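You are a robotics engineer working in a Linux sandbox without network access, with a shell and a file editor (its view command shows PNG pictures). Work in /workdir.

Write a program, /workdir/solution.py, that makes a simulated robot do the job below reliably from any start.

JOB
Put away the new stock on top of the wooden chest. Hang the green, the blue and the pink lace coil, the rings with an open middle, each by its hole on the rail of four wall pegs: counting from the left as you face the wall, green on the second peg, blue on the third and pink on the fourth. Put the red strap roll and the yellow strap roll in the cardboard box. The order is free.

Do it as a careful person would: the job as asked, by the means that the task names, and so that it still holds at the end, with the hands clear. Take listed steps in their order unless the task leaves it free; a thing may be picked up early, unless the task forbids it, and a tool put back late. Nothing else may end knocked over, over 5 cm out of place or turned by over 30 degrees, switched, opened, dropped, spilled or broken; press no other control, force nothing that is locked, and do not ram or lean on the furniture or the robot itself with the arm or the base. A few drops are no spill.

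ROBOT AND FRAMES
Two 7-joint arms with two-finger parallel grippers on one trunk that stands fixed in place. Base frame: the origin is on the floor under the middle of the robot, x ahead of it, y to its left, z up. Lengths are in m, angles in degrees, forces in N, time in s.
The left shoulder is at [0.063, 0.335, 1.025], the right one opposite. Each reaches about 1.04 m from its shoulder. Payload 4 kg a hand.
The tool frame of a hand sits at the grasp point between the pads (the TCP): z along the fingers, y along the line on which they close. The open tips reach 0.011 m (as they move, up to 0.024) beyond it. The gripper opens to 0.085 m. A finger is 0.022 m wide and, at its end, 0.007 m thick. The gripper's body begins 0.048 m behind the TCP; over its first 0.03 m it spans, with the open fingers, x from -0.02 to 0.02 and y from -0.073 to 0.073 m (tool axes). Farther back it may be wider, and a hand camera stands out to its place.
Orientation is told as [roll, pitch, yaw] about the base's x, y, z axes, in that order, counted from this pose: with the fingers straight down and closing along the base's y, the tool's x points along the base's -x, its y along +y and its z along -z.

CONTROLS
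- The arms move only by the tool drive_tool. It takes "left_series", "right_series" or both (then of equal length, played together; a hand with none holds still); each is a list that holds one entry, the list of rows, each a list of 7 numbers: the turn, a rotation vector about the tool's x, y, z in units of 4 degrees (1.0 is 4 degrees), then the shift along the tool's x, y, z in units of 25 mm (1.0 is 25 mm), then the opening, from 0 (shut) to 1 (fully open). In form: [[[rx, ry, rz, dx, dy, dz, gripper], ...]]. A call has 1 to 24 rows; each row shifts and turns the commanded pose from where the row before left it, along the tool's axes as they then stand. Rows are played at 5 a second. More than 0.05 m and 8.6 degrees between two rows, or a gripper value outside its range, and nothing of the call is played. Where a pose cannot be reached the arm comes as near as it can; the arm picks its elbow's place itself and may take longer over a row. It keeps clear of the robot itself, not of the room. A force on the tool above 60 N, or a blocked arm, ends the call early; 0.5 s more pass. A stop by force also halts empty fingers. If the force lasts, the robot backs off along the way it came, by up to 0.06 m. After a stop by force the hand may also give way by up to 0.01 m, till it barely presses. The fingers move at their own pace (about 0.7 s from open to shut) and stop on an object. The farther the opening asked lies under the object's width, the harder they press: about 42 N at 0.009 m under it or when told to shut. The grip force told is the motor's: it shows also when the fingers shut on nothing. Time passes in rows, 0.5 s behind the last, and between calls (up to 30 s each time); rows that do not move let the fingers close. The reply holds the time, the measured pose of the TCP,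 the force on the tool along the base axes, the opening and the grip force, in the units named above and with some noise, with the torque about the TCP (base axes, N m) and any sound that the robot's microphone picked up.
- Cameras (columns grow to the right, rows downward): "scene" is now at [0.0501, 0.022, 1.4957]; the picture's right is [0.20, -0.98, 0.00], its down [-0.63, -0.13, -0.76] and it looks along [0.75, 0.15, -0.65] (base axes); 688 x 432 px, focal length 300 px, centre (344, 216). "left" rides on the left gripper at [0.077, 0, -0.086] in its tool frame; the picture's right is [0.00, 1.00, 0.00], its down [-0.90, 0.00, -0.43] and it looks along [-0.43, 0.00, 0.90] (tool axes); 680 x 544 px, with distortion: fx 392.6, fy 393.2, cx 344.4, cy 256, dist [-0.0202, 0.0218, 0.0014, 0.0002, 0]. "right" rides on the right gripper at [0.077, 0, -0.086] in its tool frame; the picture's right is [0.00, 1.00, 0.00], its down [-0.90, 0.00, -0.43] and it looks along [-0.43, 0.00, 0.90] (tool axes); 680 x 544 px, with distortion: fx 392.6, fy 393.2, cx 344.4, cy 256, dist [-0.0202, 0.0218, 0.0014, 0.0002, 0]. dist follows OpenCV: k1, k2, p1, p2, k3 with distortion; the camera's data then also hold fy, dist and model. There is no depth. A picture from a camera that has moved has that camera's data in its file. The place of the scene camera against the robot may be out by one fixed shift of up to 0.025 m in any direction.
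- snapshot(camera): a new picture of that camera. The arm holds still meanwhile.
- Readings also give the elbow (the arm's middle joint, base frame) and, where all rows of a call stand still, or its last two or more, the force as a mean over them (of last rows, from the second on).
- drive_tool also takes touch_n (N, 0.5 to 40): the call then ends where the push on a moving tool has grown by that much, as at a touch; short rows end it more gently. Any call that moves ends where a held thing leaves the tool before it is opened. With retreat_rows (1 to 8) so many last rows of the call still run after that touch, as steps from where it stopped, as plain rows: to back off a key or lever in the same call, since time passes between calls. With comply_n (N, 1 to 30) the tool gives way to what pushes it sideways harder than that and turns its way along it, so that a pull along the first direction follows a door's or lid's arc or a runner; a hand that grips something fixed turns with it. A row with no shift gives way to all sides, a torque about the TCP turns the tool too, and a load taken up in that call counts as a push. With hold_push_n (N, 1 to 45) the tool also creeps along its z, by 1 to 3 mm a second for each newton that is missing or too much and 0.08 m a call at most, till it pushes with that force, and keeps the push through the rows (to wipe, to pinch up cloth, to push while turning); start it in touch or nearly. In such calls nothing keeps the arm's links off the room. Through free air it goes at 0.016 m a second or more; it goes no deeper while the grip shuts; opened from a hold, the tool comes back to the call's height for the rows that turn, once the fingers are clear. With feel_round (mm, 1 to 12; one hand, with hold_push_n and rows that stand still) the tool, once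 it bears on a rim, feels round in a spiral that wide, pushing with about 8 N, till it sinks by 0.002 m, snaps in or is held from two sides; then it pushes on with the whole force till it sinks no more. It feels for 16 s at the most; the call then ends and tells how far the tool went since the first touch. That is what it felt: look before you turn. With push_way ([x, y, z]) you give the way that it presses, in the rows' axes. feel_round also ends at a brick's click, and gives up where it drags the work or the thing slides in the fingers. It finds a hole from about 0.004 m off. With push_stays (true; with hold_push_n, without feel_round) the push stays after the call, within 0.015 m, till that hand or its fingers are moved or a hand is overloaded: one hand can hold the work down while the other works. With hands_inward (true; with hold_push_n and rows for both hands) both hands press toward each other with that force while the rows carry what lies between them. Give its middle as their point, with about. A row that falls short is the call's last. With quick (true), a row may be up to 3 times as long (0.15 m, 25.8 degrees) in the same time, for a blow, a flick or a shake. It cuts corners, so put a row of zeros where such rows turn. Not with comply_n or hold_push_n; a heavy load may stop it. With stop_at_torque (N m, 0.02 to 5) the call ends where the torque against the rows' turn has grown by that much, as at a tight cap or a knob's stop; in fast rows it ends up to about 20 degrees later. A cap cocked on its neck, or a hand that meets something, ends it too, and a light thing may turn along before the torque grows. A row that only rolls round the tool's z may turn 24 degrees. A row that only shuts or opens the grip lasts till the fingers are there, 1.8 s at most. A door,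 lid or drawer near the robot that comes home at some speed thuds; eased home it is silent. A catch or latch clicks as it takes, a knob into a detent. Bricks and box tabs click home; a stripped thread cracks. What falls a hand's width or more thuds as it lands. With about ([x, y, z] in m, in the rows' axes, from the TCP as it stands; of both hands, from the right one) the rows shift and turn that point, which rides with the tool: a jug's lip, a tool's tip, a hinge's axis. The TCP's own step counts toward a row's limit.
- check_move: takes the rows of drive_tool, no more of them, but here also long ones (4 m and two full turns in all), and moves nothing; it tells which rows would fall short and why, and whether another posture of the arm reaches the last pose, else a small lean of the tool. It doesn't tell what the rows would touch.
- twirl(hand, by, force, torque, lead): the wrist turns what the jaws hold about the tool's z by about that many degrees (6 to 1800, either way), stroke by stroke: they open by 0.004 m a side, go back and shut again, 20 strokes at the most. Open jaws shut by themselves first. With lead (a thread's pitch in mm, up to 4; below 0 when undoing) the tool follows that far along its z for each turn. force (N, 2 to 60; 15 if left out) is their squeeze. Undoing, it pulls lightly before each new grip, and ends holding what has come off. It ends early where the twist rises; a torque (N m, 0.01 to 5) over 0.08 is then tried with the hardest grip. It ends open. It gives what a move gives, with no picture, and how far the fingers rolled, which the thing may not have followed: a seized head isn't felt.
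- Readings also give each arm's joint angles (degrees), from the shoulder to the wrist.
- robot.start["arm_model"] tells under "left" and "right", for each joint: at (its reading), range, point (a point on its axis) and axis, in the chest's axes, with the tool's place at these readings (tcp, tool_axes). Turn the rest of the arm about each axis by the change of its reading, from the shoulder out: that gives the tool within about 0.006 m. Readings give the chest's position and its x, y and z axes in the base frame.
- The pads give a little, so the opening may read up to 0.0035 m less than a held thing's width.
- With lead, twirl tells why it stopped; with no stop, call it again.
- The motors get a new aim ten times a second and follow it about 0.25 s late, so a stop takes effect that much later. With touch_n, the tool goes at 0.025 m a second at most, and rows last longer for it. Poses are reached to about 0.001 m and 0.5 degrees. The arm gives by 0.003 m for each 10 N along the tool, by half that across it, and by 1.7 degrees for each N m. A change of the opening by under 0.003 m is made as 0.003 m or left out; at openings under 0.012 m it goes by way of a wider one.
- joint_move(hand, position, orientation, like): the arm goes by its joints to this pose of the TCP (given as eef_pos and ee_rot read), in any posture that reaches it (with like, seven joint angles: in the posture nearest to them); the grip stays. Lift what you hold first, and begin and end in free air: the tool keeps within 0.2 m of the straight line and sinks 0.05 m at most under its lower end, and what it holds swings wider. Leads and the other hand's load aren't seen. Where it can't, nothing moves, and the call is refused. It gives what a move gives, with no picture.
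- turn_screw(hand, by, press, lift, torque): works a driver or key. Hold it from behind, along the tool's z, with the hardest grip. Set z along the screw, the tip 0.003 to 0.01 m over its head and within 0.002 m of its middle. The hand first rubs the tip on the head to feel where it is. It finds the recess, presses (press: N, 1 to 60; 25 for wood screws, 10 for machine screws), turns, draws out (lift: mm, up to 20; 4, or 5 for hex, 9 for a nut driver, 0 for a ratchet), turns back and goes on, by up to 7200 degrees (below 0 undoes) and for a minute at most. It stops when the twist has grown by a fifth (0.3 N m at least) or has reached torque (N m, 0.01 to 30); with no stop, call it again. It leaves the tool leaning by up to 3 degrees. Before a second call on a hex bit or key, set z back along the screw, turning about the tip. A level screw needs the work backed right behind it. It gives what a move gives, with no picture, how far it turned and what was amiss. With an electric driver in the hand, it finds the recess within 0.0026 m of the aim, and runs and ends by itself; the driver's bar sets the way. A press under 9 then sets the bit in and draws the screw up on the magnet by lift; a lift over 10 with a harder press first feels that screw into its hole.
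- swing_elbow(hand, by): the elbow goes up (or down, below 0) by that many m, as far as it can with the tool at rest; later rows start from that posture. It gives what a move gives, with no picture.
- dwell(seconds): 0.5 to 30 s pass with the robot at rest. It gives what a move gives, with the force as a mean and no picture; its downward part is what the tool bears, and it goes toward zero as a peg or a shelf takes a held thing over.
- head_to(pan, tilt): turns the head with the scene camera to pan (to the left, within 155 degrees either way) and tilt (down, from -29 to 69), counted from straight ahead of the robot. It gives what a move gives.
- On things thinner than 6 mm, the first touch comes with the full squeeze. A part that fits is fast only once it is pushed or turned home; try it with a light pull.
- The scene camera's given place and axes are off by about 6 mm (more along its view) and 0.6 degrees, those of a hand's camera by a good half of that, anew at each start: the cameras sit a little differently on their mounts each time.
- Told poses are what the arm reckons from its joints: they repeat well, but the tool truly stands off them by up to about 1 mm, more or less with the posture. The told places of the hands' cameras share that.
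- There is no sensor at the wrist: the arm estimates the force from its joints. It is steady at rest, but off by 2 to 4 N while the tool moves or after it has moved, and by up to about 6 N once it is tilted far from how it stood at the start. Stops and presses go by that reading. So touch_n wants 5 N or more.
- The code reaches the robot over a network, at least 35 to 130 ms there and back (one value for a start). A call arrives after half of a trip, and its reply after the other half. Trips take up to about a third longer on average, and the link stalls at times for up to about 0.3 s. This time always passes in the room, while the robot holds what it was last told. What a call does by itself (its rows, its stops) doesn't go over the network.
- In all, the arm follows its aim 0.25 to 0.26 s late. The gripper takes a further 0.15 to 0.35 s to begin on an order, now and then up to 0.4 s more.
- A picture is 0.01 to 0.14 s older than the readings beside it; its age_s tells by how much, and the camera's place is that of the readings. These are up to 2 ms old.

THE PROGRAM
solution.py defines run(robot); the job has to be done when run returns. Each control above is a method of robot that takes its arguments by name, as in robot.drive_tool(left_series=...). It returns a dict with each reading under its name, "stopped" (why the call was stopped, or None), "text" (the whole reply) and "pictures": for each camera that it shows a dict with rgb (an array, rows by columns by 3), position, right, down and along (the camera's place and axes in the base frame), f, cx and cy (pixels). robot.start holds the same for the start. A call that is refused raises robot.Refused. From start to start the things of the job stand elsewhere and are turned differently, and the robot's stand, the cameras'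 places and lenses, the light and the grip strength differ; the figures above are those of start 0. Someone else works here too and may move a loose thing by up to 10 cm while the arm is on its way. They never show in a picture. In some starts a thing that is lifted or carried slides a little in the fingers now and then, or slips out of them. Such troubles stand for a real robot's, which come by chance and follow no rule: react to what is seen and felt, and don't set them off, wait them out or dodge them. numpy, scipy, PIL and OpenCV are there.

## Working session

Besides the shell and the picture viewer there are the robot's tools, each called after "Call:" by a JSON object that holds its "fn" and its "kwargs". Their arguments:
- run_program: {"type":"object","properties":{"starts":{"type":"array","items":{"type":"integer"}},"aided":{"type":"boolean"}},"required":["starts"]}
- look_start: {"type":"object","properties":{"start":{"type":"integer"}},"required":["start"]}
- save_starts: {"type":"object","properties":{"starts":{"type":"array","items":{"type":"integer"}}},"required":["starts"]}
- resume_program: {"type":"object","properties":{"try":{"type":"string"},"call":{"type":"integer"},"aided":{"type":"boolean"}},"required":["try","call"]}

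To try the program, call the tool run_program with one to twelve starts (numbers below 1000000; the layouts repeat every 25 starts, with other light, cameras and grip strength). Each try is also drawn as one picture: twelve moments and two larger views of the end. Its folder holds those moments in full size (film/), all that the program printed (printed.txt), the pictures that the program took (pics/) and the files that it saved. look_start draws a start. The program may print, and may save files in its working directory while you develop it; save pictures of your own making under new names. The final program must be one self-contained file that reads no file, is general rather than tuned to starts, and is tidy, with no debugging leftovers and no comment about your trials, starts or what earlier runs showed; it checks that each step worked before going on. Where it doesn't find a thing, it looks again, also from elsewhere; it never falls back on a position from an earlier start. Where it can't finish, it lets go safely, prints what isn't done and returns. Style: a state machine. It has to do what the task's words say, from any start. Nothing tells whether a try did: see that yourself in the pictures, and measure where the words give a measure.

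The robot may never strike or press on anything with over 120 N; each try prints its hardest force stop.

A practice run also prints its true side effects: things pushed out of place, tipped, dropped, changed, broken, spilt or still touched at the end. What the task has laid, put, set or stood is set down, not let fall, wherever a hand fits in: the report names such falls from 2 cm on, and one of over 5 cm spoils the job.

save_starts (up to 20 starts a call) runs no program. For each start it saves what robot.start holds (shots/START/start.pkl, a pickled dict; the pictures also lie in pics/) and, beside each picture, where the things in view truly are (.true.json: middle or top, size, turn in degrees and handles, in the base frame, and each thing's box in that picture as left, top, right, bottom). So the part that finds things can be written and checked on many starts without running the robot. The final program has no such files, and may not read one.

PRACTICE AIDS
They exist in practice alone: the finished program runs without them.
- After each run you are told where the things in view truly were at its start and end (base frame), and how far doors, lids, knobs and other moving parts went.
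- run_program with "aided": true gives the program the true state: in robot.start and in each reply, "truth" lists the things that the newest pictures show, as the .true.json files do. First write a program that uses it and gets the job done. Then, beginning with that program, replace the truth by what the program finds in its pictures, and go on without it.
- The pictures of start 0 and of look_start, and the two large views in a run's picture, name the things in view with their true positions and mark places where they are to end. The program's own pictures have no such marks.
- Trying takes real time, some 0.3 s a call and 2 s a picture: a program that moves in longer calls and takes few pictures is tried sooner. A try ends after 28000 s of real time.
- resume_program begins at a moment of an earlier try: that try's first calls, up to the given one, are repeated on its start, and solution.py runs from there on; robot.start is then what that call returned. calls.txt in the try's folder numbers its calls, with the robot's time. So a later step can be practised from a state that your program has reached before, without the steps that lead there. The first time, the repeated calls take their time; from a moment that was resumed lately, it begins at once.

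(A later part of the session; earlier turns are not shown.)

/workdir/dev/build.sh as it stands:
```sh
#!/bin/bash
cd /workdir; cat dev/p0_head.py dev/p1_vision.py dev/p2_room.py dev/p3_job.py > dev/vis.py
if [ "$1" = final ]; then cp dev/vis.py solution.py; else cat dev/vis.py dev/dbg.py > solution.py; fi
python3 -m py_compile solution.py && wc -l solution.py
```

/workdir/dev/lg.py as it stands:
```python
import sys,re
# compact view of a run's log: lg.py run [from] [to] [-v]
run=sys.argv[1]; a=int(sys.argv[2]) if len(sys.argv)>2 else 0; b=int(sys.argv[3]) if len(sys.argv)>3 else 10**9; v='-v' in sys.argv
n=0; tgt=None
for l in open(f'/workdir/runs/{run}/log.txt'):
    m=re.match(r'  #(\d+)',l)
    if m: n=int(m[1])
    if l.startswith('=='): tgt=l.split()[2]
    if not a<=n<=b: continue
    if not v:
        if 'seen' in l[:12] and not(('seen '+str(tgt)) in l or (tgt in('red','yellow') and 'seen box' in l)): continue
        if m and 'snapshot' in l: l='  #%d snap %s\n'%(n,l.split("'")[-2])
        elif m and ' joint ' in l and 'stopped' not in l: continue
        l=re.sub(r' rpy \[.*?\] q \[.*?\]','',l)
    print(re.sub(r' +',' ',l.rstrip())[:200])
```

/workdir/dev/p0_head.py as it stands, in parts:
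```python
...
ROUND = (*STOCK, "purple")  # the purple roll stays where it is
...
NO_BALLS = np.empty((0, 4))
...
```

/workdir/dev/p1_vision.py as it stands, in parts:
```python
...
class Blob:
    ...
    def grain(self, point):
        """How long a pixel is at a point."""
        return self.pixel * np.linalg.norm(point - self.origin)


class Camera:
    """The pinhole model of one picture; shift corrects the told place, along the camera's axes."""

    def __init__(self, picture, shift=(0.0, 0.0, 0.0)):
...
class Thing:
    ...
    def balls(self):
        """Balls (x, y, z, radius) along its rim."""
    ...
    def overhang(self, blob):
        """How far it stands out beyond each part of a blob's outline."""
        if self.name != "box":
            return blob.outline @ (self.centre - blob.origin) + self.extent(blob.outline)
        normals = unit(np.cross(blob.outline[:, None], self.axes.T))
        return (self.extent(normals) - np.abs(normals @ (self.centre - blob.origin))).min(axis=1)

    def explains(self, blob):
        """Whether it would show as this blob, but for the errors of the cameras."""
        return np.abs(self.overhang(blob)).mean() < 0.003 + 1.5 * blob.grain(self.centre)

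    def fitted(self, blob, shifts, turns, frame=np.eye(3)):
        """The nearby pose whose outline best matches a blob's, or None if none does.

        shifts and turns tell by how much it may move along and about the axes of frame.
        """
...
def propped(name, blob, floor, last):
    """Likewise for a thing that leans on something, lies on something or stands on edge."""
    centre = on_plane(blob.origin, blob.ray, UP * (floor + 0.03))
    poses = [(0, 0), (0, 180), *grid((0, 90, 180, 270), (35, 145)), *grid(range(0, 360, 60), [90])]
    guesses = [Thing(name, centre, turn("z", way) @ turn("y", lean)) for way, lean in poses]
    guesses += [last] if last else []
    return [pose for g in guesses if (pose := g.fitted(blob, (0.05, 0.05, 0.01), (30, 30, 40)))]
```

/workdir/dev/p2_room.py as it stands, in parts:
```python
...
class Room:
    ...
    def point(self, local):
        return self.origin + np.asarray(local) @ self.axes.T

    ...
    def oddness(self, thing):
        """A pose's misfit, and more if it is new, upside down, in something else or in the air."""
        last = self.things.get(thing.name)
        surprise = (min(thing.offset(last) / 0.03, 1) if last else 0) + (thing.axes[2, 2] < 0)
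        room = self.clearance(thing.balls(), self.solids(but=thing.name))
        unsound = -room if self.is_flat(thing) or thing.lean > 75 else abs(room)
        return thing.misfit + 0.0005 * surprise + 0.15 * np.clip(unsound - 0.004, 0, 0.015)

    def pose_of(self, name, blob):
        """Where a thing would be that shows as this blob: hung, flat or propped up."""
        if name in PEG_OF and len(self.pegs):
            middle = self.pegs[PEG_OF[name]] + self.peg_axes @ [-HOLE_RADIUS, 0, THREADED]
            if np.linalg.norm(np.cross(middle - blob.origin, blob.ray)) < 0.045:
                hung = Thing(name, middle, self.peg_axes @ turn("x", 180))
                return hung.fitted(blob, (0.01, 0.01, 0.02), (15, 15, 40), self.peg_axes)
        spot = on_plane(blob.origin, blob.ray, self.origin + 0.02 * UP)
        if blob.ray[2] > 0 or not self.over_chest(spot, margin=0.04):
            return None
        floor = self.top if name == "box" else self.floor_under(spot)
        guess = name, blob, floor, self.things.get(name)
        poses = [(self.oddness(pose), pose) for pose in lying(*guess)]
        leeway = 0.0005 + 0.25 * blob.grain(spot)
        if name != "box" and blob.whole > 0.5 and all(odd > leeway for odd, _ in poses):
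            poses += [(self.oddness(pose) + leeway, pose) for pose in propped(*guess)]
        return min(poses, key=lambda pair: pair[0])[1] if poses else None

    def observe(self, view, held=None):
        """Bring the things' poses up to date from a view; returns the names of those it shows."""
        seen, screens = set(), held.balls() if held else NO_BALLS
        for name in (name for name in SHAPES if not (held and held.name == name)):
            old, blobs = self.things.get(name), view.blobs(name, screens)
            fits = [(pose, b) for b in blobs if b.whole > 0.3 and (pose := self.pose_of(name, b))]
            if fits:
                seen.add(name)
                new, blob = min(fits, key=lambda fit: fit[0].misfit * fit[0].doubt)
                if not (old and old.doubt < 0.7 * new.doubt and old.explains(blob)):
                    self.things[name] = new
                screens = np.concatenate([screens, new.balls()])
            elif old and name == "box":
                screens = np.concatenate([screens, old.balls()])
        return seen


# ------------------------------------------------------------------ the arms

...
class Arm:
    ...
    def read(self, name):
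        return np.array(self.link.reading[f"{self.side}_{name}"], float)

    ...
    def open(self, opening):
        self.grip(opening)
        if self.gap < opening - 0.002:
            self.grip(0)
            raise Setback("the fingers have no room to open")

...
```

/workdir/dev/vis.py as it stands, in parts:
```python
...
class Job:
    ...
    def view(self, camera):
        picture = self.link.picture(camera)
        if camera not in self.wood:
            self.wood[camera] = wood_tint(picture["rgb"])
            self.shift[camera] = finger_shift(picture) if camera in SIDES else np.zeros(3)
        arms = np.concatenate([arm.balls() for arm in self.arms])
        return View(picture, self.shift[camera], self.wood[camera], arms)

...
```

Call:
{"fn": "run_program", "kwargs": {"starts": [28,31,1,34,35,36], "aided": true}}

```text
start 28: the program ran to its end; ended at 325 s after 149 calls; force stops 0; side effects: none; picture: runs/017_start28/film.png
truly, at the start (base frame, m): lace coil middle [0.626, 0.009, 0.871], turned -75.0 degrees; third coil peg top [0.935, -0.07, 1.162], turned -90.0 degrees; lace coil middle [0.643, 0.137, 0.871], turned 178.0 degrees; second coil peg top [0.935, 0.09, 1.162], turned -90.0 degrees; lace coil middle [0.629, -0.107, 0.871], turned 90.0 degrees; fourth coil peg top [0.935, -0.23, 1.162], turned -90.0 degrees; wide strap roll middle [0.824, 0.2, 0.869], turned 24.0 degrees; order box middle [0.84, 0.347, 0.885], turned 0.0 degrees; wide strap roll middle [0.915, -0.175, 0.869], turned 146.0 degrees
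truly, at the end (base frame, m): lace coil middle [0.935, -0.069, 1.145], turned 6.0 degrees; third coil peg top [0.935, -0.07, 1.162], turned -90.0 degrees; lace coil middle [0.936, 0.09, 1.145], turned 50.0 degrees; second coil peg top [0.935, 0.09, 1.162], turned -90.0 degrees; lace coil middle [0.929, -0.23, 1.144], turned 9.0 degrees; fourth coil peg top [0.935, -0.23, 1.162], turned -90.0 degrees; wide strap roll middle [0.844, 0.362, 0.873], turned 39.0 degrees; order box middle [0.84, 0.347, 0.885], turned 0.0 degrees; wide strap roll middle [0.843, 0.362, 0.891], turned 151.0 degrees; small spray bottle middle [0.1, -0.55, 0.872], turned 0.0 degrees
truly, parts that move: top stock chest drawer slides from 0 (shut) to 343 (open) mm: 0 at the start, 0 to 0 on the way, 0 at the end; second stock chest drawer slides from 0 (shut) to 343 (open) mm: 0 at the start, 0 to 0 on the way, 0 at the end

start 31: the program ran to its end; ended at 278 s after 126 calls; force stops 0; side effects: none; picture: runs/017_start31/film.png
truly, at the start (base frame, m): lace coil middle [0.55, -0.055, 0.871], turned 180.0 degrees; third coil peg top [0.885, -0.12, 1.162], turned -90.0 degrees; lace coil middle [0.551, 0.047, 0.871], turned 36.0 degrees; second coil peg top [0.885, 0.04, 1.162], turned -90.0 degrees; lace coil middle [0.54, -0.222, 0.871], turned 104.0 degrees; fourth coil peg top [0.885, -0.28, 1.162], turned -90.0 degrees; wide strap roll middle [0.657, -0.142, 0.869], turned -69.0 degrees; order box middle [0.626, 0.262, 0.885], turned 47.0 degrees; wide strap roll middle [0.868, -0.254, 0.869], turned -155.0 degrees
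truly, at the end (base frame, m): lace coil middle [0.882, -0.12, 1.145], turned 64.0 degrees; third coil peg top [0.885, -0.12, 1.162], turned -90.0 degrees; lace coil middle [0.873, 0.04, 1.144], turned 23.0 degrees; second coil peg top [0.885, 0.04, 1.162], turned -90.0 degrees; lace coil middle [0.88, -0.281, 1.145], turned 49.0 degrees; fourth coil peg top [0.885, -0.28, 1.162], turned -90.0 degrees; wide strap roll middle [0.607, 0.223, 0.873], turned -132.0 degrees; order box middle [0.626, 0.262, 0.885], turned 47.0 degrees; wide strap roll middle [0.617, 0.218, 0.891], turned -38.0 degrees; narrow strap roll middle [0.688, -0.26, 0.866], turned 78.0 degrees
truly, parts that move: top stock chest drawer slides from 0 (shut) to 343 (open) mm: 0 at the start, 0 to 0 on the way, 0 at the end; second stock chest drawer slides from 0 (shut) to 343 (open) mm: 0 at the start, 0 to 0 on the way, 0 at the end; bench power switch turns from -14 (shut) to 14 (open) degrees: -14 at the start, -14 to -14 on the way, -14 at the end

start 1: the program ran to its end; ended at 279 s after 126 calls; force stops 0; side effects: none; picture: runs/017_start1/film.png
truly, at the start (base frame, m): lace coil middle [0.513, 0.051, 0.871], turned -13.0 degrees; third coil peg top [0.835, -0.07, 1.162], turned -90.0 degrees; lace coil middle [0.493, 0.204, 0.871], turned 1.0 degrees; second coil peg top [0.835, 0.09, 1.162], turned -90.0 degrees; lace coil middle [0.541, -0.149, 0.871], turned 62.0 degrees; fourth coil peg top [0.835, -0.23, 1.162], turned -90.0 degrees; wide strap roll middle [0.831, 0.169, 0.869], turned 162.0 degrees; order box middle [0.603, 0.345, 0.885], turned -7.0 degrees; wide strap roll middle [0.854, -0.081, 0.869], turned -32.0 degrees
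truly, at the end (base frame, m): lace coil middle [0.831, -0.07, 1.143], turned 86.0 degrees; third coil peg top [0.835, -0.07, 1.162], turned -90.0 degrees; lace coil middle [0.827, 0.091, 1.146], turned -73.0 degrees; second coil peg top [0.835, 0.09, 1.162], turned -90.0 degrees; lace coil middle [0.831, -0.23, 1.144], turned 24.0 degrees; fourth coil peg top [0.835, -0.23, 1.162], turned -90.0 degrees; wide strap roll middle [0.565, 0.359, 0.873], turned -152.0 degrees; order box middle [0.603, 0.345, 0.885], turned -7.0 degrees; wide strap roll middle [0.655, 0.364, 0.873], turned 45.0 degrees
truly, parts that move: top stock chest drawer slides from 0 (shut) to 343 (open) mm: 0 at the start, 0 to 0 on the way, 0 at the end; second stock chest drawer slides from 0 (shut) to 343 (open) mm: 0 at the start, 0 to 0 on the way, 0 at the end

start 34: the program ran to its end; ended at 298 s after 133 calls; force stops 0; side effects: none; picture: runs/017_start34/film.png
truly, at the start (base frame, m): lace coil middle [0.612, 0.008, 0.871], turned -173.0 degrees; third coil peg top [0.885, -0.07, 1.162], turned -90.0 degrees; lace coil middle [0.551, 0.1, 0.871], turned 3.0 degrees; second coil peg top [0.885, 0.09, 1.162], turned -90.0 degrees; lace coil middle [0.575, -0.247, 0.871], turned 155.0 degrees; fourth coil peg top [0.885, -0.23, 1.162], turned -90.0 degrees; wide strap roll middle [0.832, 0.113, 0.869], turned 6.0 degrees; order box middle [0.698, 0.336, 0.885], turned 15.0 degrees; wide strap roll middle [0.722, 0.129, 0.869], turned 78.0 degrees
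truly, at the end (base frame, m): lace coil middle [0.882, -0.07, 1.145], turned 19.0 degrees; third coil peg top [0.885, -0.07, 1.162], turned -90.0 degrees; lace coil middle [0.882, 0.09, 1.143], turned 15.0 degrees; second coil peg top [0.885, 0.09, 1.162], turned -90.0 degrees; lace coil middle [0.889, -0.231, 1.143], turned 115.0 degrees; fourth coil peg top [0.885, -0.23, 1.162], turned -90.0 degrees; wide strap roll middle [0.664, 0.315, 0.873], turned -86.0 degrees; order box middle [0.698, 0.336, 0.885], turned 15.0 degrees; wide strap roll middle [0.751, 0.338, 0.873], turned 54.0 degrees; small spray bottle middle [0.05, -0.55, 0.872], turned 0.0 degrees
truly, parts that move: top stock chest drawer slides from 0 (shut) to 343 (open) mm: 0 at the start, 0 to 0 on the way, 0 at the end; bench power switch turns from -14 (shut) to 14 (open) degrees: -14 at the start, -14 to -14 on the way, -14 at the end; second stock chest drawer slides from 0 (shut) to 343 (open) mm: 0 at the start, 0 to 0 on the way, 0 at the end
GRASP: the fingers met something on the way down

start 35: the program ran to its end; ended at 295 s after 133 calls; force stops 0; side effects: none; picture: runs/017_start35/film.png
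truly, at the start (base frame, m): lace coil middle [0.605, -0.054, 0.871], turned -171.0 degrees; third coil peg top [0.935, -0.07, 1.162], turned -90.0 degrees; lace coil middle [0.638, 0.195, 0.871], turned -160.0 degrees; second coil peg top [0.935, 0.09, 1.162], turned -90.0 degrees; lace coil middle [0.619, -0.191, 0.871], turned -34.0 degrees; fourth coil peg top [0.935, -0.23, 1.162], turned -90.0 degrees; wide strap roll middle [0.677, 0.336, 0.869], turned -77.0 degrees; order box middle [0.863, 0.306, 0.885], turned -8.0 degrees; wide strap roll middle [0.814, -0.012, 0.869], turned -98.0 degrees
truly, at the end (base frame, m): lace coil middle [0.934, -0.07, 1.145], turned -134.0 degrees; third coil peg top [0.935, -0.07, 1.162], turned -90.0 degrees; lace coil middle [0.936, 0.09, 1.145], turned 18.0 degrees; second coil peg top [0.935, 0.09, 1.162], turned -90.0 degrees; lace coil middle [0.943, -0.23, 1.142], turned 127.0 degrees; fourth coil peg top [0.935, -0.23, 1.162], turned -90.0 degrees; wide strap roll middle [0.855, 0.321, 0.873], turned -40.0 degrees; order box middle [0.863, 0.306, 0.885], turned -8.0 degrees; wide strap roll middle [0.856, 0.321, 0.891], turned -60.0 degrees; small spray bottle trigger middle [0.069, -0.55, 0.94], turned to -0.0 degrees (shut 0.0, open 20.0); small spray bottle middle [0.1, -0.55, 0.872], turned 0.0 degrees
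truly, parts that move: top stock chest drawer slides from 0 (shut) to 343 (open) mm: 0 at the start, 0 to 0 on the way, 0 at the end; bench power switch turns from -14 (shut) to 14 (open) degrees: -14 at the start, -14 to -14 on the way, -14 at the end; second stock chest drawer slides from 0 (shut) to 343 (open) mm: 0 at the start, 0 to 0 on the way, 0 at the end; small spray bottle trigger turns from 0 (shut) to 20 (open) degrees: -0 at the start, -0 to -0 on the way, -0 at the end

start 36: the program ran to its end; ended at 328 s after 152 calls; force stops 0; side effects: none; picture: runs/017_start36/film.png
truly, at the start (base frame, m): lace coil middle [0.571, -0.01, 0.871], turned 102.0 degrees; third coil peg top [0.885, -0.07, 1.162], turned -90.0 degrees; lace coil middle [0.549, 0.182, 0.871], turned 110.0 degrees; second coil peg top [0.885, 0.09, 1.162], turned -90.0 degrees; lace coil middle [0.537, -0.185, 0.871], turned 88.0 degrees; fourth coil peg top [0.885, -0.23, 1.162], turned -90.0 degrees; wide strap roll middle [0.866, 0.029, 0.869], turned 4.0 degrees; order box middle [0.806, 0.327, 0.885], turned -155.0 degrees; wide strap roll middle [0.87, -0.098, 0.869], turned 145.0 degrees
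truly, at the end (base frame, m): lace coil middle [0.881, -0.069, 1.143], turned 75.0 degrees; third coil peg top [0.885, -0.07, 1.162], turned -90.0 degrees; lace coil middle [0.878, 0.089, 1.146], turned 154.0 degrees; second coil peg top [0.885, 0.09, 1.162], turned -90.0 degrees; lace coil middle [0.886, -0.23, 1.143], turned 39.0 degrees; fourth coil peg top [0.885, -0.23, 1.162], turned -90.0 degrees; wide strap roll middle [0.765, 0.321, 0.873], turned 66.0 degrees; order box middle [0.806, 0.327, 0.885], turned -155.0 degrees; wide strap roll middle [0.856, 0.337, 0.873], turned 160.0 degrees; small spray bottle middle [0.05, -0.55, 0.872], turned 0.0 degrees
truly, parts that move: top stock chest drawer slides from 0 (shut) to 343 (open) mm: 0 at the start, 0 to 0 on the way, 0 at the end; second stock chest drawer slides from 0 (shut) to 343 (open) mm: 0 at the start, 0 to 0 on the way, 0 at the end
GRASP: the red one is not between the fingers as it should be
```

```bash
cd /workdir; python3 dev/lg.py 017_start34 | cut -c1-210 | grep -B12 -A12 SETBACK;  python3 dev/lg.py 017_start36 | cut -c1-210 | grep -B12 -A12 SETBACK; cd dev; cat t_ov.py; python3 t_ov.py 016_start31 pink:146 red:146 pink:183 red:183
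```

```text
== CHOOSE None call 30
== AIM red call 30
 plan grasp cost 4.2 left [0.8393 0.1136 0.8814] heading -10 tilt 30 open 0.085 direct True (1.4s)
 #31 74.1 drive l p [0.8394, 0.1144, 0.9623] F [0.3, -1.6, 2.6] gap 0.0853
 #32 snap left
 seen red [0.8329 0.113 0.8686] yaw 180 lean 0 mf 0.3 dbt 3.3 * | true [0.832, 0.113, 0.869] yaw 6 tilt 0 err [ 0.9 -0. -0.4]
 plan grasp cost 2.5 left [0.8338 0.1128 0.8814] heading -10 tilt 30 open 0.085 direct True (0.7s)
 #33 77.1 drive l p [0.8337, 0.1127, 0.9602] F [1.0, -0.9, 2.9] gap 0.0853
 #34 snap left
 seen red [0.8327 0.1128 0.8686] yaw 180 lean 0 mf 0.3 dbt 3.3 * | true [0.832, 0.113, 0.869] yaw 6 tilt 0 err [ 0.7 -0.2 -0.4]
== GRASP red call 34
 #35 82.0 drive l p [0.8335, 0.1115, 0.8926] F [0.1, 0.4, 4.4] gap 0.0853 stopped in row 16 (left hand): the force on the tool changed by as much as was asked; the commanded pose now lies on the row's
!! SETBACK GRASP the fingers met something on the way down
== RECOVER red call 35
 #36 83.1 drive l p [0.8332, 0.1119, 0.8928] F [0.6, -0.9, 4.7] gap 0.0853
 #37 84.5 drive l p [0.8332, 0.1122, 0.9582] F [1.2, 0.1, 1.0] gap 0.0853
 #38 85.7 drive l p [0.8334, 0.112, 0.9575] F [1.5, -0.1, 1.1] gap 0.0853
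== SURVEY red call 38
 #39 89.9 drive l p [0.3304, 0.3317, 1.1009] F [0.2, 0.5, 1.3] gap 0.0853
 #40 snap scene
 seen box [0.703 0.3376 0.8846] yaw 15 lean 0 mf 0.7 dbt 8.4 (kept) | true [0.698, 0.336, 0.885] yaw 15 tilt 0 err [ 5. 1.6 -0.4]
 seen red [0.8287 0.0347 0.8681] yaw 180 lean 0 mf 0.6 dbt 16.9 * | true [0.822, 0.035, 0.869] yaw 3 tilt 0 err [ 6.7 -0.3 -0.9]
== CHOOSE red call 40
== AIM red call 40
 plan grasp cost 4.3 left [0.8297 0.0344 0.8814] heading -15 tilt 30 open 0.085 direct True (0.9s)
== AIM red call 30
 plan grasp cost 7.8 left [0.8694 0.0319 0.8827] heading -20 tilt 40 open 0.085 direct True (0.5s)
 #31 71.5 drive l p [0.8688, 0.0323, 0.9628] F [-0.6, 0.0, 0.3] gap 0.0852
 #32 snap left
 seen red [0.8663 0.03 0.8692] yaw 180 lean 0 mf 0.3 dbt 3.1 * | true [0.866, 0.029, 0.869] yaw 4 tilt 0 err [0.3 1. 0.2]
 plan grasp cost 5.8 left [0.8651 0.0304 0.8827] heading -20 tilt 40 open 0.085 direct True (0.4s)
 #33 73.4 drive l p [0.8658, 0.0305, 0.9633] F [-0.6, 0.9, -0.2] gap 0.0852
 #34 snap left
 seen red [0.8657 0.0298 0.8694] yaw 0 lean 0 mf 0.3 dbt 3.1 * | true [0.866, 0.029, 0.869] yaw 4 tilt 0 err [-0.3 0.8 0.4]
== GRASP red call 34
 #35 78.1 drive l p [0.8653, 0.0309, 0.8813] F [-0.7, 1.6, 1.6] gap 0.0852
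 #36 snap left
!! SETBACK GRASP the red one is not between the fingers as it should be
== RECOVER red call 36
 #37 79.8 drive l p [0.8653, 0.0309, 0.8818] F [-0.7, 1.7, 1.5] gap 0.0852
 #38 81.2 drive l p [0.864, 0.0305, 0.9597] F [1.3, -0.3, 0.5] gap 0.0852
 #39 82.3 drive l p [0.8642, 0.0305, 0.9602] F [1.6, 0.2, 1.0] gap 0.0852
== SURVEY red call 39
 #40 86.7 drive l p [0.329, 0.3285, 1.0991] F [0.3, 2.3, 0.6] gap 0.0852
 #41 snap scene
 seen box [0.8078 0.3294 0.8857] yaw 25 lean 0 mf 0.7 dbt 8.9 (kept) | true [0.806, 0.327, 0.885] yaw 25 tilt 0 err [1.8 2.4 0.7]
 seen red [0.8953 0.1229 0.8693] yaw 0 lean 0 mf 0.7 dbt 17.9 * | true [0.896, 0.121, 0.869] yaw 0 tilt 0 err [-0.7 1.9 0.3]
== CHOOSE red call 41
== AIM red call 41
 plan grasp cost 7.7 left [0.894 0.1232 0.8827] heading -10 tilt 40 open 0.085 direct True (0.4s)
# overlay blobs' masks and free outline points:  t_ov.py RUN name:call ...
from replay import *; from vis import *; from mont import mont
run=sys.argv[1]; C=contexts(run); ims=[]
for a in sys.argv[2:]:
    name,n=a.split(':'); n=int(n)
    v=view(C[n]); im=v.rgb[:,:,::-1].copy()
    masks=[]
    sb,rb=View.straight_blob,View.round_blob
    View.straight_blob=lambda s,m,*a:(masks.append(m),sb(s,m,*a))[1]
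    View.round_blob=lambda s,m,*a:(masks.append(m),rb(s,m,*a))[1]
    bl=v.blobs(name); View.straight_blob,View.round_blob=sb,rb
    for m,b in zip(masks,bl):
        cv2.drawContours(im,cv2.findContours(m.astype(np.uint8),cv2.RETR_EXTERNAL,1)[0],-1,(255,255,0),1)
        if name=='box':
            for p in v.pixels(b.outline@v.axes): cv2.circle(im,tuple(np.round(p).astype(int)),2,(0,0,255),-1)
        else:
            h=hull_of(m); r=v.rays(h)
            for nn in b.outline: cv2.circle(im,tuple(map(int,h[(r@nn).argmax()])),3,(0,0,255),-1)
    cv2.putText(im,'#%d %s'%(n,name),(5,25),0,0.9,(0,255,255),2); ims.append(im)
mont(ims,'/tmp/m.png',min(3,len(ims)),0.9)
```

View /tmp/m.png

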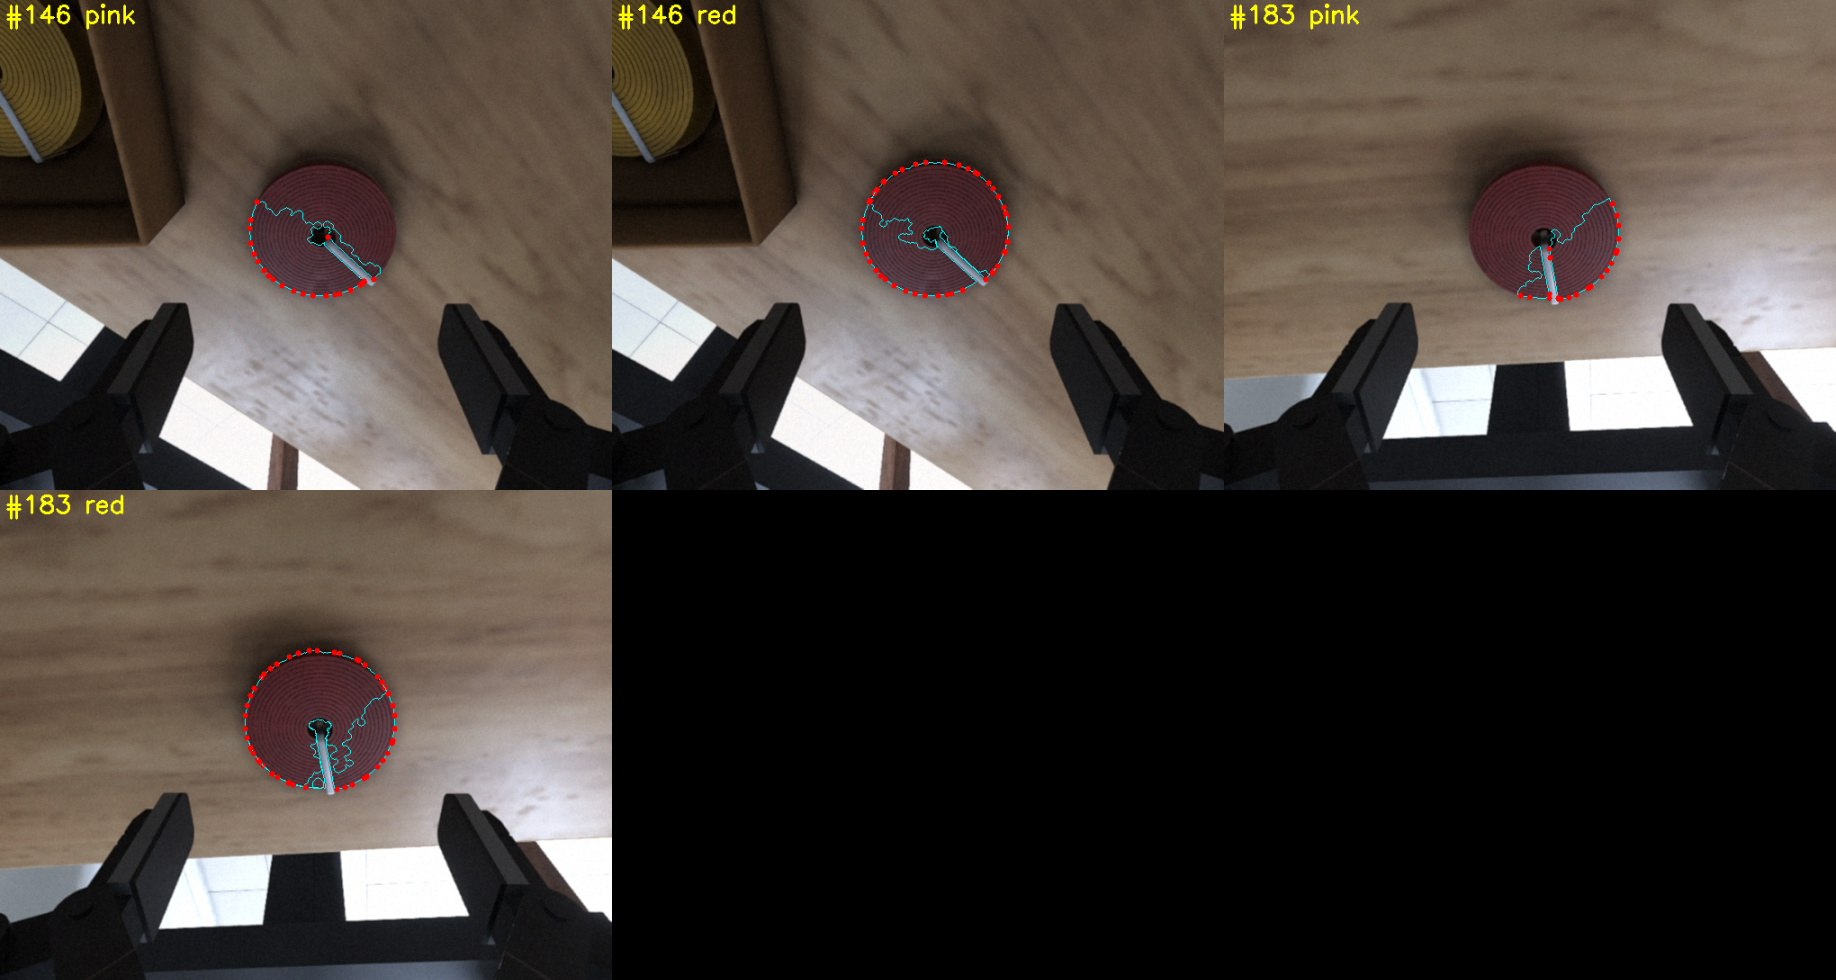

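```bash
cd /workdir/dev; python3 - <<'E'
def sub(f,a,b):
    s=open(f).read(); assert s.count(a)==1,(f,a,s.count(a)); open(f,'w').write(s.replace(a,b))
s=open('p2_room.py').read()
a=s.index('    def observe(self, view, held=None):'); b=s.index('# ------------------------------------------------------------------ the arms')
s=s[:a]+'''    def locate(self, name, blobs):
        """The pose that best explains one of the blobs; it replaces a less certain one."""
        fits = [(pose, b) for b in blobs if b.whole > 0.3 and (pose := self.pose_of(name, b))]
        if not fits:
            return None
        new, blob = min(fits, key=lambda fit: fit[0].misfit * fit[0].doubt)
        old = self.things.get(name)
        if not (old and old.doubt < 0.7 * new.doubt and old.explains(blob)):
            self.things[name] = new
        return new

    def observe(self, view, held=None):
        """Bring the things' poses up to date from a view; returns the names of those it shows."""
        seen = {"box"} if self.locate("box", view.blobs("box")) else set()
        rim = self.things["box"].balls() if "box" in self.things else NO_BALLS
        known = [held] if held else []
        for name in (name for name in ROUND if not (held and held.name == name)):
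            blobs = [b for b in view.blobs(name, rim) if not any(k.covers(b) for k in known)]
            if pose := self.locate(name, blobs):
                seen.add(name)
                known.append(pose)
        return seen


'''+s[b:]
open('p2_room.py','w').write(s)
sub('p1_vision.py','''    def explains(self, blob):
        """Whether it would show as this blob, but for the errors of the cameras."""
        return np.abs(self.overhang(blob)).mean() < 0.003 + 1.5 * blob.grain(self.centre)
''','''    def explains(self, blob):
        """Whether it would show as this blob, but for the errors of the cameras."""
        return np.abs(self.overhang(blob)).mean() < blob.leeway(self.centre)

    def covers(self, blob):
        """Whether the blob is only a part of it."""
        return (self.overhang(blob) > -blob.leeway(self.centre)).all()
''')
sub('p1_vision.py','''        return self.pixel * np.linalg.norm(point - self.origin)
''','''        return self.pixel * np.linalg.norm(point - self.origin)

    def leeway(self, point):
        """How far the outline may be out at a point."""
        return 0.003 + 1.5 * self.grain(point)
''')
sub('p2_room.py','''        leeway = 0.0005 + 0.25 * blob.grain(spot)
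        if name != "box" and blob.whole > 0.5 and all(odd > leeway for odd, _ in poses):
            poses += [(self.oddness(pose) + leeway, pose) for pose in propped(*guess)]''','''        handicap = 0.0005 + 0.25 * blob.grain(spot)
        if name != "box" and blob.whole > 0.5 and all(odd > handicap for odd, _ in poses):
            poses += [(self.oddness(pose) + handicap, pose) for pose in propped(*guess)]''')
E
./build.sh; python3 t_obs.py 016_start31 134 212 pink 2>&1 | cut -c1-200 | grep -B1 "^ "
```

```text
1617 solution.py
```

View /workdir/runs/017_start28/film.png

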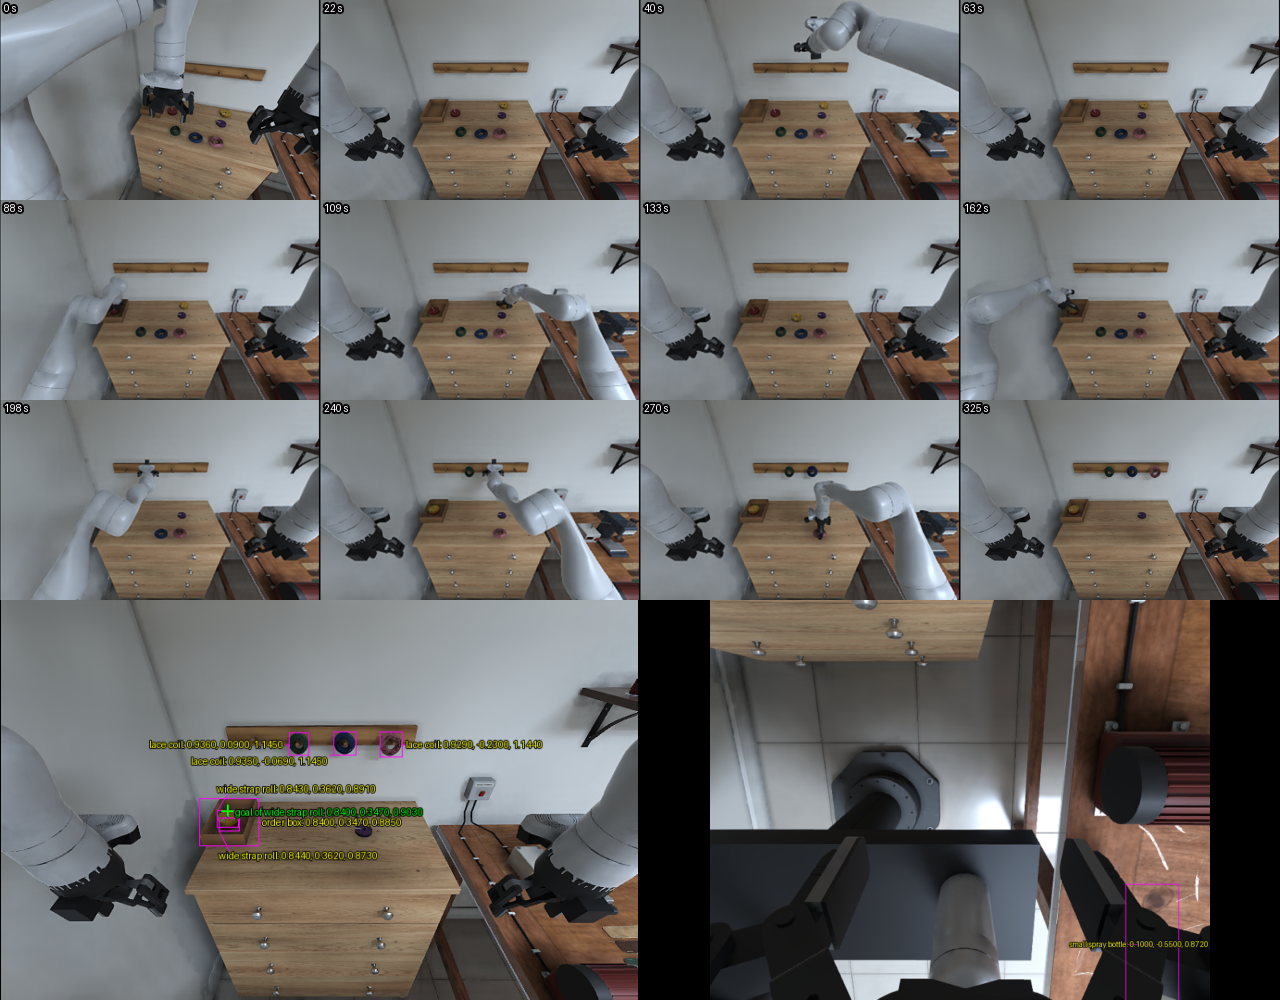

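```bash
cd /workdir; cat runs/016_start31/printed.txt; python3 dev/lg.py 016_start31 28 52 | cut -c1-190; python3 dev/lg.py 016_start31 162 212 | grep -v "snap\|seen" | cut -c1-170
```

```text
GRASP: the red one has moved
BOX: stopped in row 10 (left hand): the held thing left the tool; the commanded pose is now the measured one
No way to grasp the red one as it seems to lie
No way to grasp the red one as it seems to lie
AIM: the pink one is not under the hand
No way to grasp the red one as it seems to lie
AIM: the pink one is not under the hand
No way to grasp the red one as it seems to lie
AIM: the pink one is not under the hand
 #28 snap scene
== CHOOSE None call 28
== AIM red call 28
 plan grasp cost 3.3 left [ 0.6611 -0.1455 0.8778] heading -10 tilt 20 open 0.085 direct True (2.7s)
 #29 67.7 drive l p [0.6606, -0.1456, 0.9564] F [1.8, 0.0, -0.3] gap 0.0851
 #30 snap left
 seen red [ 0.6558 -0.1428 0.869 ] yaw 180 lean 0 mf 0.3 dbt 3.5 * | true [0.657, -0.142, 0.869] yaw 111 tilt 0 err [-1.2 -0.8 0. ]
 plan grasp cost 1.6 left [ 0.6575 -0.1431 0.8778] heading -10 tilt 20 open 0.085 direct True (1.3s)
 #31 70.0 drive l p [0.6572, -0.1429, 0.9584] F [0.9, 0.7, -1.8] gap 0.0851
 #32 snap left
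 seen red [ 0.6556 -0.1424 0.8692] yaw 180 lean 0 mf 0.3 dbt 3.4 * | true [0.657, -0.142, 0.869] yaw 111 tilt 0 err [-1.4 -0.4 0.2]
== GRASP red call 32
 #33 74.6 drive l p [0.6585, -0.1428, 0.8771] F [1.1, 0.4, -1.0] gap 0.0851
 #34 snap left
 in hand [0.0475 0.0247 0.0272] level tilt 20 yaw 169 | true [0.709, -0.176, 0.869] yaw 113 tilt 0 err [-1.7 -0.4 -1.2]
!! SETBACK GRASP the red one has moved
== RECOVER red call 34
 #35 76.3 drive l p [0.6584, -0.1429, 0.8774] F [1.0, 0.2, -1.0] gap 0.0851
 #36 78.0 drive l p [0.6584, -0.1433, 0.9609] F [0.5, 0.7, 0.8] gap 0.0851
 #37 79.1 drive l p [0.6583, -0.1433, 0.9607] F [0.1, 0.5, 0.0] gap 0.0851
== SURVEY red call 37
 #38 83.1 drive l p [0.3266, 0.3291, 1.0989] F [-0.2, 1.6, 0.5] gap 0.0851
 #39 snap scene
 seen box [0.6263 0.261 0.884 ] yaw 46 lean 0 mf 0.7 dbt 7.0 (kept) | true [0.626, 0.262, 0.885] yaw 47 tilt 0 err [ 0.3 -1. -1. ]
 seen red [ 0.7144 -0.1811 0.8692] yaw 0 lean 0 mf 0.7 dbt 14.6 * | true [0.709, -0.176, 0.869] yaw 113 tilt 0 err [ 5.4 -5.1 0.2]
== CHOOSE red call 39
== AIM red call 39
 plan grasp cost 4.6 left [ 0.715 -0.1819 0.8785] heading -55 tilt 30 open 0.085 direct True (1.5s)
 #40 90.2 drive l p [0.715, -0.1831, 0.9584] F [0.2, 0.7, -1.0] gap 0.0851
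 #41 snap left
 seen red [ 0.7083 -0.1765 0.8691] yaw 0 lean 0 mf 0.3 dbt 3.1 * | true [0.709, -0.176, 0.869] yaw 113 tilt 0 err [-0.7 -0.5 0.1]
 plan grasp cost 2.1 left [ 0.7089 -0.1773 0.8785] heading -55 tilt 30 open 0.085 direct True (0.6s)
 #42 92.2 drive l p [0.709, -0.1772, 0.9585] F [2.0, 0.1, -0.5] gap 0.0851
 #43 snap left
 seen red [ 0.7079 -0.1766 0.8692] yaw 180 lean 0 mf 0.3 dbt 3.1 * | true [0.709, -0.176, 0.869] yaw 113 tilt 0 err [-1.1 -0.6 0.2]
== GRASP red call 43
 #44 96.7 drive l p [0.7084, -0.1781, 0.8773] F [2.0, 0.9, -1.8] gap 0.0851
 #45 snap left
 in hand [-0.0062 -0.0008 0.0075] level tilt 30 yaw 121 | true [0.709, -0.176, 0.869] yaw 113 tilt 0 err [-0.9 -0.3 -1.4]
 #46 98.9 drive l p [0.7083, -0.1783, 0.8783] F [1.6, 1.4, -0.1] gap 0.0745
 #47 100.4 drive l p [0.7087, -0.1769, 0.9574] F [0.7, 1.0, -2.1] gap 0.0745
== BOX red call 47
 plan boxing cost 0.6 [0.6078 0.2223 0.8809] heading -74 tilt 30 open 0.085 direct True (0.6s)
 #48 103.8 drive l p [0.6314, 0.1313, 0.9588] F [0.2, -0.6, 0.0] gap 0.0 stopped in row 10 (left hand): the held thing left the tool; the commanded pose is now the measured one
!! SETBACK BOX stopped in row 10 (left hand): the held thing left the tool; the commanded pose is now the measured one
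== RECOVER red call 48
 #49 104.9 drive l p [0.6314, 0.1313, 0.9588] F [0.1, -0.3, 0.4] gap 0.0
 #50 106.5 drive l p [0.6314, 0.1313, 0.9588] F [0.1, -0.3, 0.1] gap 0.012
 #51 108.6 drive l p [0.6314, 0.1313, 0.9588] F [0.0, -0.4, 0.2] gap 0.0851
== SURVEY red call 51
 #52 112.2 drive l p [0.3297, 0.3304, 1.1004] F [0.9, 1.4, -0.6] gap 0.0851
== CHOOSE pink call 162
== AIM red call 162
 plan grasp cost 1.8 left [0.6483 0.0711 0.8749] heading 0 tilt 0 open 0.085 direct True (1.0s)
 #163 347.0 drive l p [0.6482, 0.0713, 0.9546] F [-1.0, 0.8, -1.0] gap 0.0851
 plan grasp cost 20.9 left [0.6454 0.0669 0.8781] heading 55 tilt 50 open 0.085 direct False (0.3s)
 #165 351.4 drive l p [0.6454, 0.0671, 0.9586] F [0.1, 0.8, -1.6] gap 0.0851
 #166 352.9 swing l p [0.6456, 0.0671, 0.959] F [-0.3, -0.7, -1.8] gap 0.0851
== GRASP red call 167
 #168 357.8 drive l p [0.6458, 0.0674, 0.8775] F [-1.2, -1.3, -0.7] gap 0.0851
 in hand [-0.0044 0.0017 0.0099] level tilt 50 yaw 66 | true [0.65, 0.071, 0.869] yaw 90 tilt 0 err [-0.1 -0.7 -1.3]
 #170 360.1 drive l p [0.6455, 0.0667, 0.8779] F [0.9, -1.9, 1.8] gap 0.0748
 #171 361.7 drive l p [0.6453, 0.0681, 0.9575] F [0.5, -1.7, -1.9] gap 0.0748
== RELAY red call 171
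 plan relay cost 1.5 [ 0.5962 -0.0682 0.8791] heading -30 tilt 50 open 0.085 direct True (0.2s)
 #172 366.1 drive l p [0.5969, -0.0688, 1.0295] F [3.3, 0.0, -2.6] gap 0.0748
 #173 367.6 drive l p [0.5964, -0.0689, 0.9589] F [1.4, 1.3, -1.6] gap 0.0748
 #174 370.4 swing l p [0.5967, -0.0685, 0.9583] F [2.2, -0.2, -0.8] gap 0.0748
 plan relay cost 1.2 [ 0.5962 -0.0682 0.8791] heading -30 tilt 50 open 0.085 direct True (0.3s)
 #176 374.8 drive l p [0.5949, -0.0681, 0.8867] F [3.9, 2.0, -0.4] gap 0.0748
 #177 378.0 drive l p [0.5963, -0.0688, 0.878] F [2.3, -1.0, 0.1] gap 0.0748 stopped in row 13 (left hand): the force on the tool changed by as much as was asked; the com
 #178 379.6 drive l p [0.5961, -0.0687, 0.8776] F [1.9, -1.3, -1.4] gap 0.0851
 #179 381.1 drive l p [0.5956, -0.0685, 0.9592] F [3.1, 1.5, -0.3] gap 0.0851
== SURVEY red call 179
 #180 384.7 drive l p [0.3288, 0.3304, 1.0996] F [0.4, 0.2, -0.7] gap 0.0851
== CHOOSE red call 181
== AIM red call 181
 plan grasp cost 2.1 left [ 0.6002 -0.0711 0.8749] heading -5 tilt 0 open 0.085 direct True (1.2s)
 #182 390.4 drive l p [0.6006, -0.0705, 0.951] F [-1.8, -0.2, -1.7] gap 0.0851
 plan grasp cost 14.5 left [ 0.5981 -0.0743 0.8785] heading -65 tilt 30 open 0.085 direct False (0.1s)
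 #184 394.2 drive l p [0.5976, -0.074, 0.9578] F [0.5, -0.6, -0.1] gap 0.0851
 plan grasp cost 14.4 left [ 0.6014 -0.0732 0.8785] heading -65 tilt 30 open 0.085 direct False (0.1s)
 #186 395.9 drive l p [0.6022, -0.0735, 0.9587] F [0.9, 0.8, -1.9] gap 0.0851
== GRASP red call 187
 #188 400.7 drive l p [0.6014, -0.073, 0.8777] F [1.3, -0.7, -1.8] gap 0.0851
 in hand [-0.004 0. 0.0076] level tilt 61 yaw 171 | true [0.601, -0.071, 0.869] yaw 5 tilt 0 err [ 0.6 -2.4 0.1]
 #190 403.2 drive l p [0.6014, -0.0732, 0.8782] F [1.7, 0.0, -1.7] gap 0.0756
 #191 404.8 drive l p [0.6019, -0.073, 0.9587] F [1.2, 0.3, -2.7] gap 0.0753
== RELAY red call 191
 plan relay cost 0.4 [0.6281 0.0209 0.8843] heading -30 tilt 50 open 0.085 direct True (0.4s)
 #192 407.2 drive l p [0.6275, 0.0201, 0.9643] F [3.1, -1.5, -0.8] gap 0.0753
 plan relay cost 0.2 [0.6281 0.0209 0.8843] heading -30 tilt 50 open 0.085 direct True (0.3s)
 #194 411.5 drive l p [0.6284, 0.0224, 0.8919] F [2.7, 1.2, -1.5] gap 0.0753
 #195 414.5 drive l p [0.6286, 0.0215, 0.8845] F [4.0, -0.2, 1.2] gap 0.0753 stopped in row 12 (left hand): the force on the tool changed by as much as was asked; the com
 #196 416.1 drive l p [0.6286, 0.0214, 0.8846] F [4.6, -0.2, 0.5] gap 0.0851
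 #197 417.4 drive l p [0.6272, 0.0206, 0.9641] F [3.4, -0.7, -0.9] gap 0.0851
== SURVEY red call 197
 #198 420.6 drive l p [0.3308, 0.3323, 1.0984] F [-0.3, -0.8, -2.3] gap 0.0851
== CHOOSE red call 199
== AIM red call 199
 plan grasp cost 2.2 left [0.6323 0.0194 0.8791] heading -25 tilt 10 open 0.085 direct True (2.0s)
 #200 427.3 drive l p [0.6329, 0.0208, 0.9585] F [-0.5, -0.3, -1.8] gap 0.0851
 plan grasp cost 0.7 left [0.632 0.0191 0.8749] heading -25 tilt 0 open 0.085 direct True (1.0s)
 #202 429.8 drive l p [0.6324, 0.0191, 0.9559] F [-0.3, 0.6, -3.4] gap 0.0851
== GRASP red call 203
 #204 434.7 drive l p [0.6324, 0.0193, 0.8731] F [-0.7, -0.7, -1.8] gap 0.0851
 in hand [-0.0044 0.0013 0.0065] level tilt -0 yaw 155 | true [0.633, 0.019, 0.869] yaw 40 tilt 0 err [-5.1 1. -2.4]
 #206 437.2 drive l p [0.6327, 0.0193, 0.8746] F [-0.7, -0.3, 0.4] gap 0.0753
 #207 439.5 drive l p [0.6319, 0.019, 0.9535] F [-2.7, 0.8, -2.6] gap 0.0753
== BOX red call 207
 plan boxing cost 0.9 [0.6653 0.2978 0.879 ] heading 17 tilt 0 open 0.085 direct True (0.4s)
 #208 442.1 drive l p [0.6639, 0.2969, 0.9587] F [-1.1, -1.3, -1.0] gap 0.0753
 in hand [-0.0031 -0.0003 0.0064] level tilt -2 yaw 155 | true [0.664, 0.297, 0.95] yaw 81 tilt 4 err [-3.2 -0.8 2.3]
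 #210 446.5 drive l p [0.6649, 0.2974, 0.886] F [0.4, -0.2, -1.7] gap 0.0753
 #211 449.1 drive l p [0.666, 0.2973, 0.8814] F [-1.7, 0.7, -1.6] gap 0.0753 stopped in row 10 (left hand): the force on the tool changed by as much as was asked; the com
 #212 450.6 drive l p [0.6651, 0.2974, 0.8813] F [-0.3, 0.8, -1.5] gap 0.0851
```

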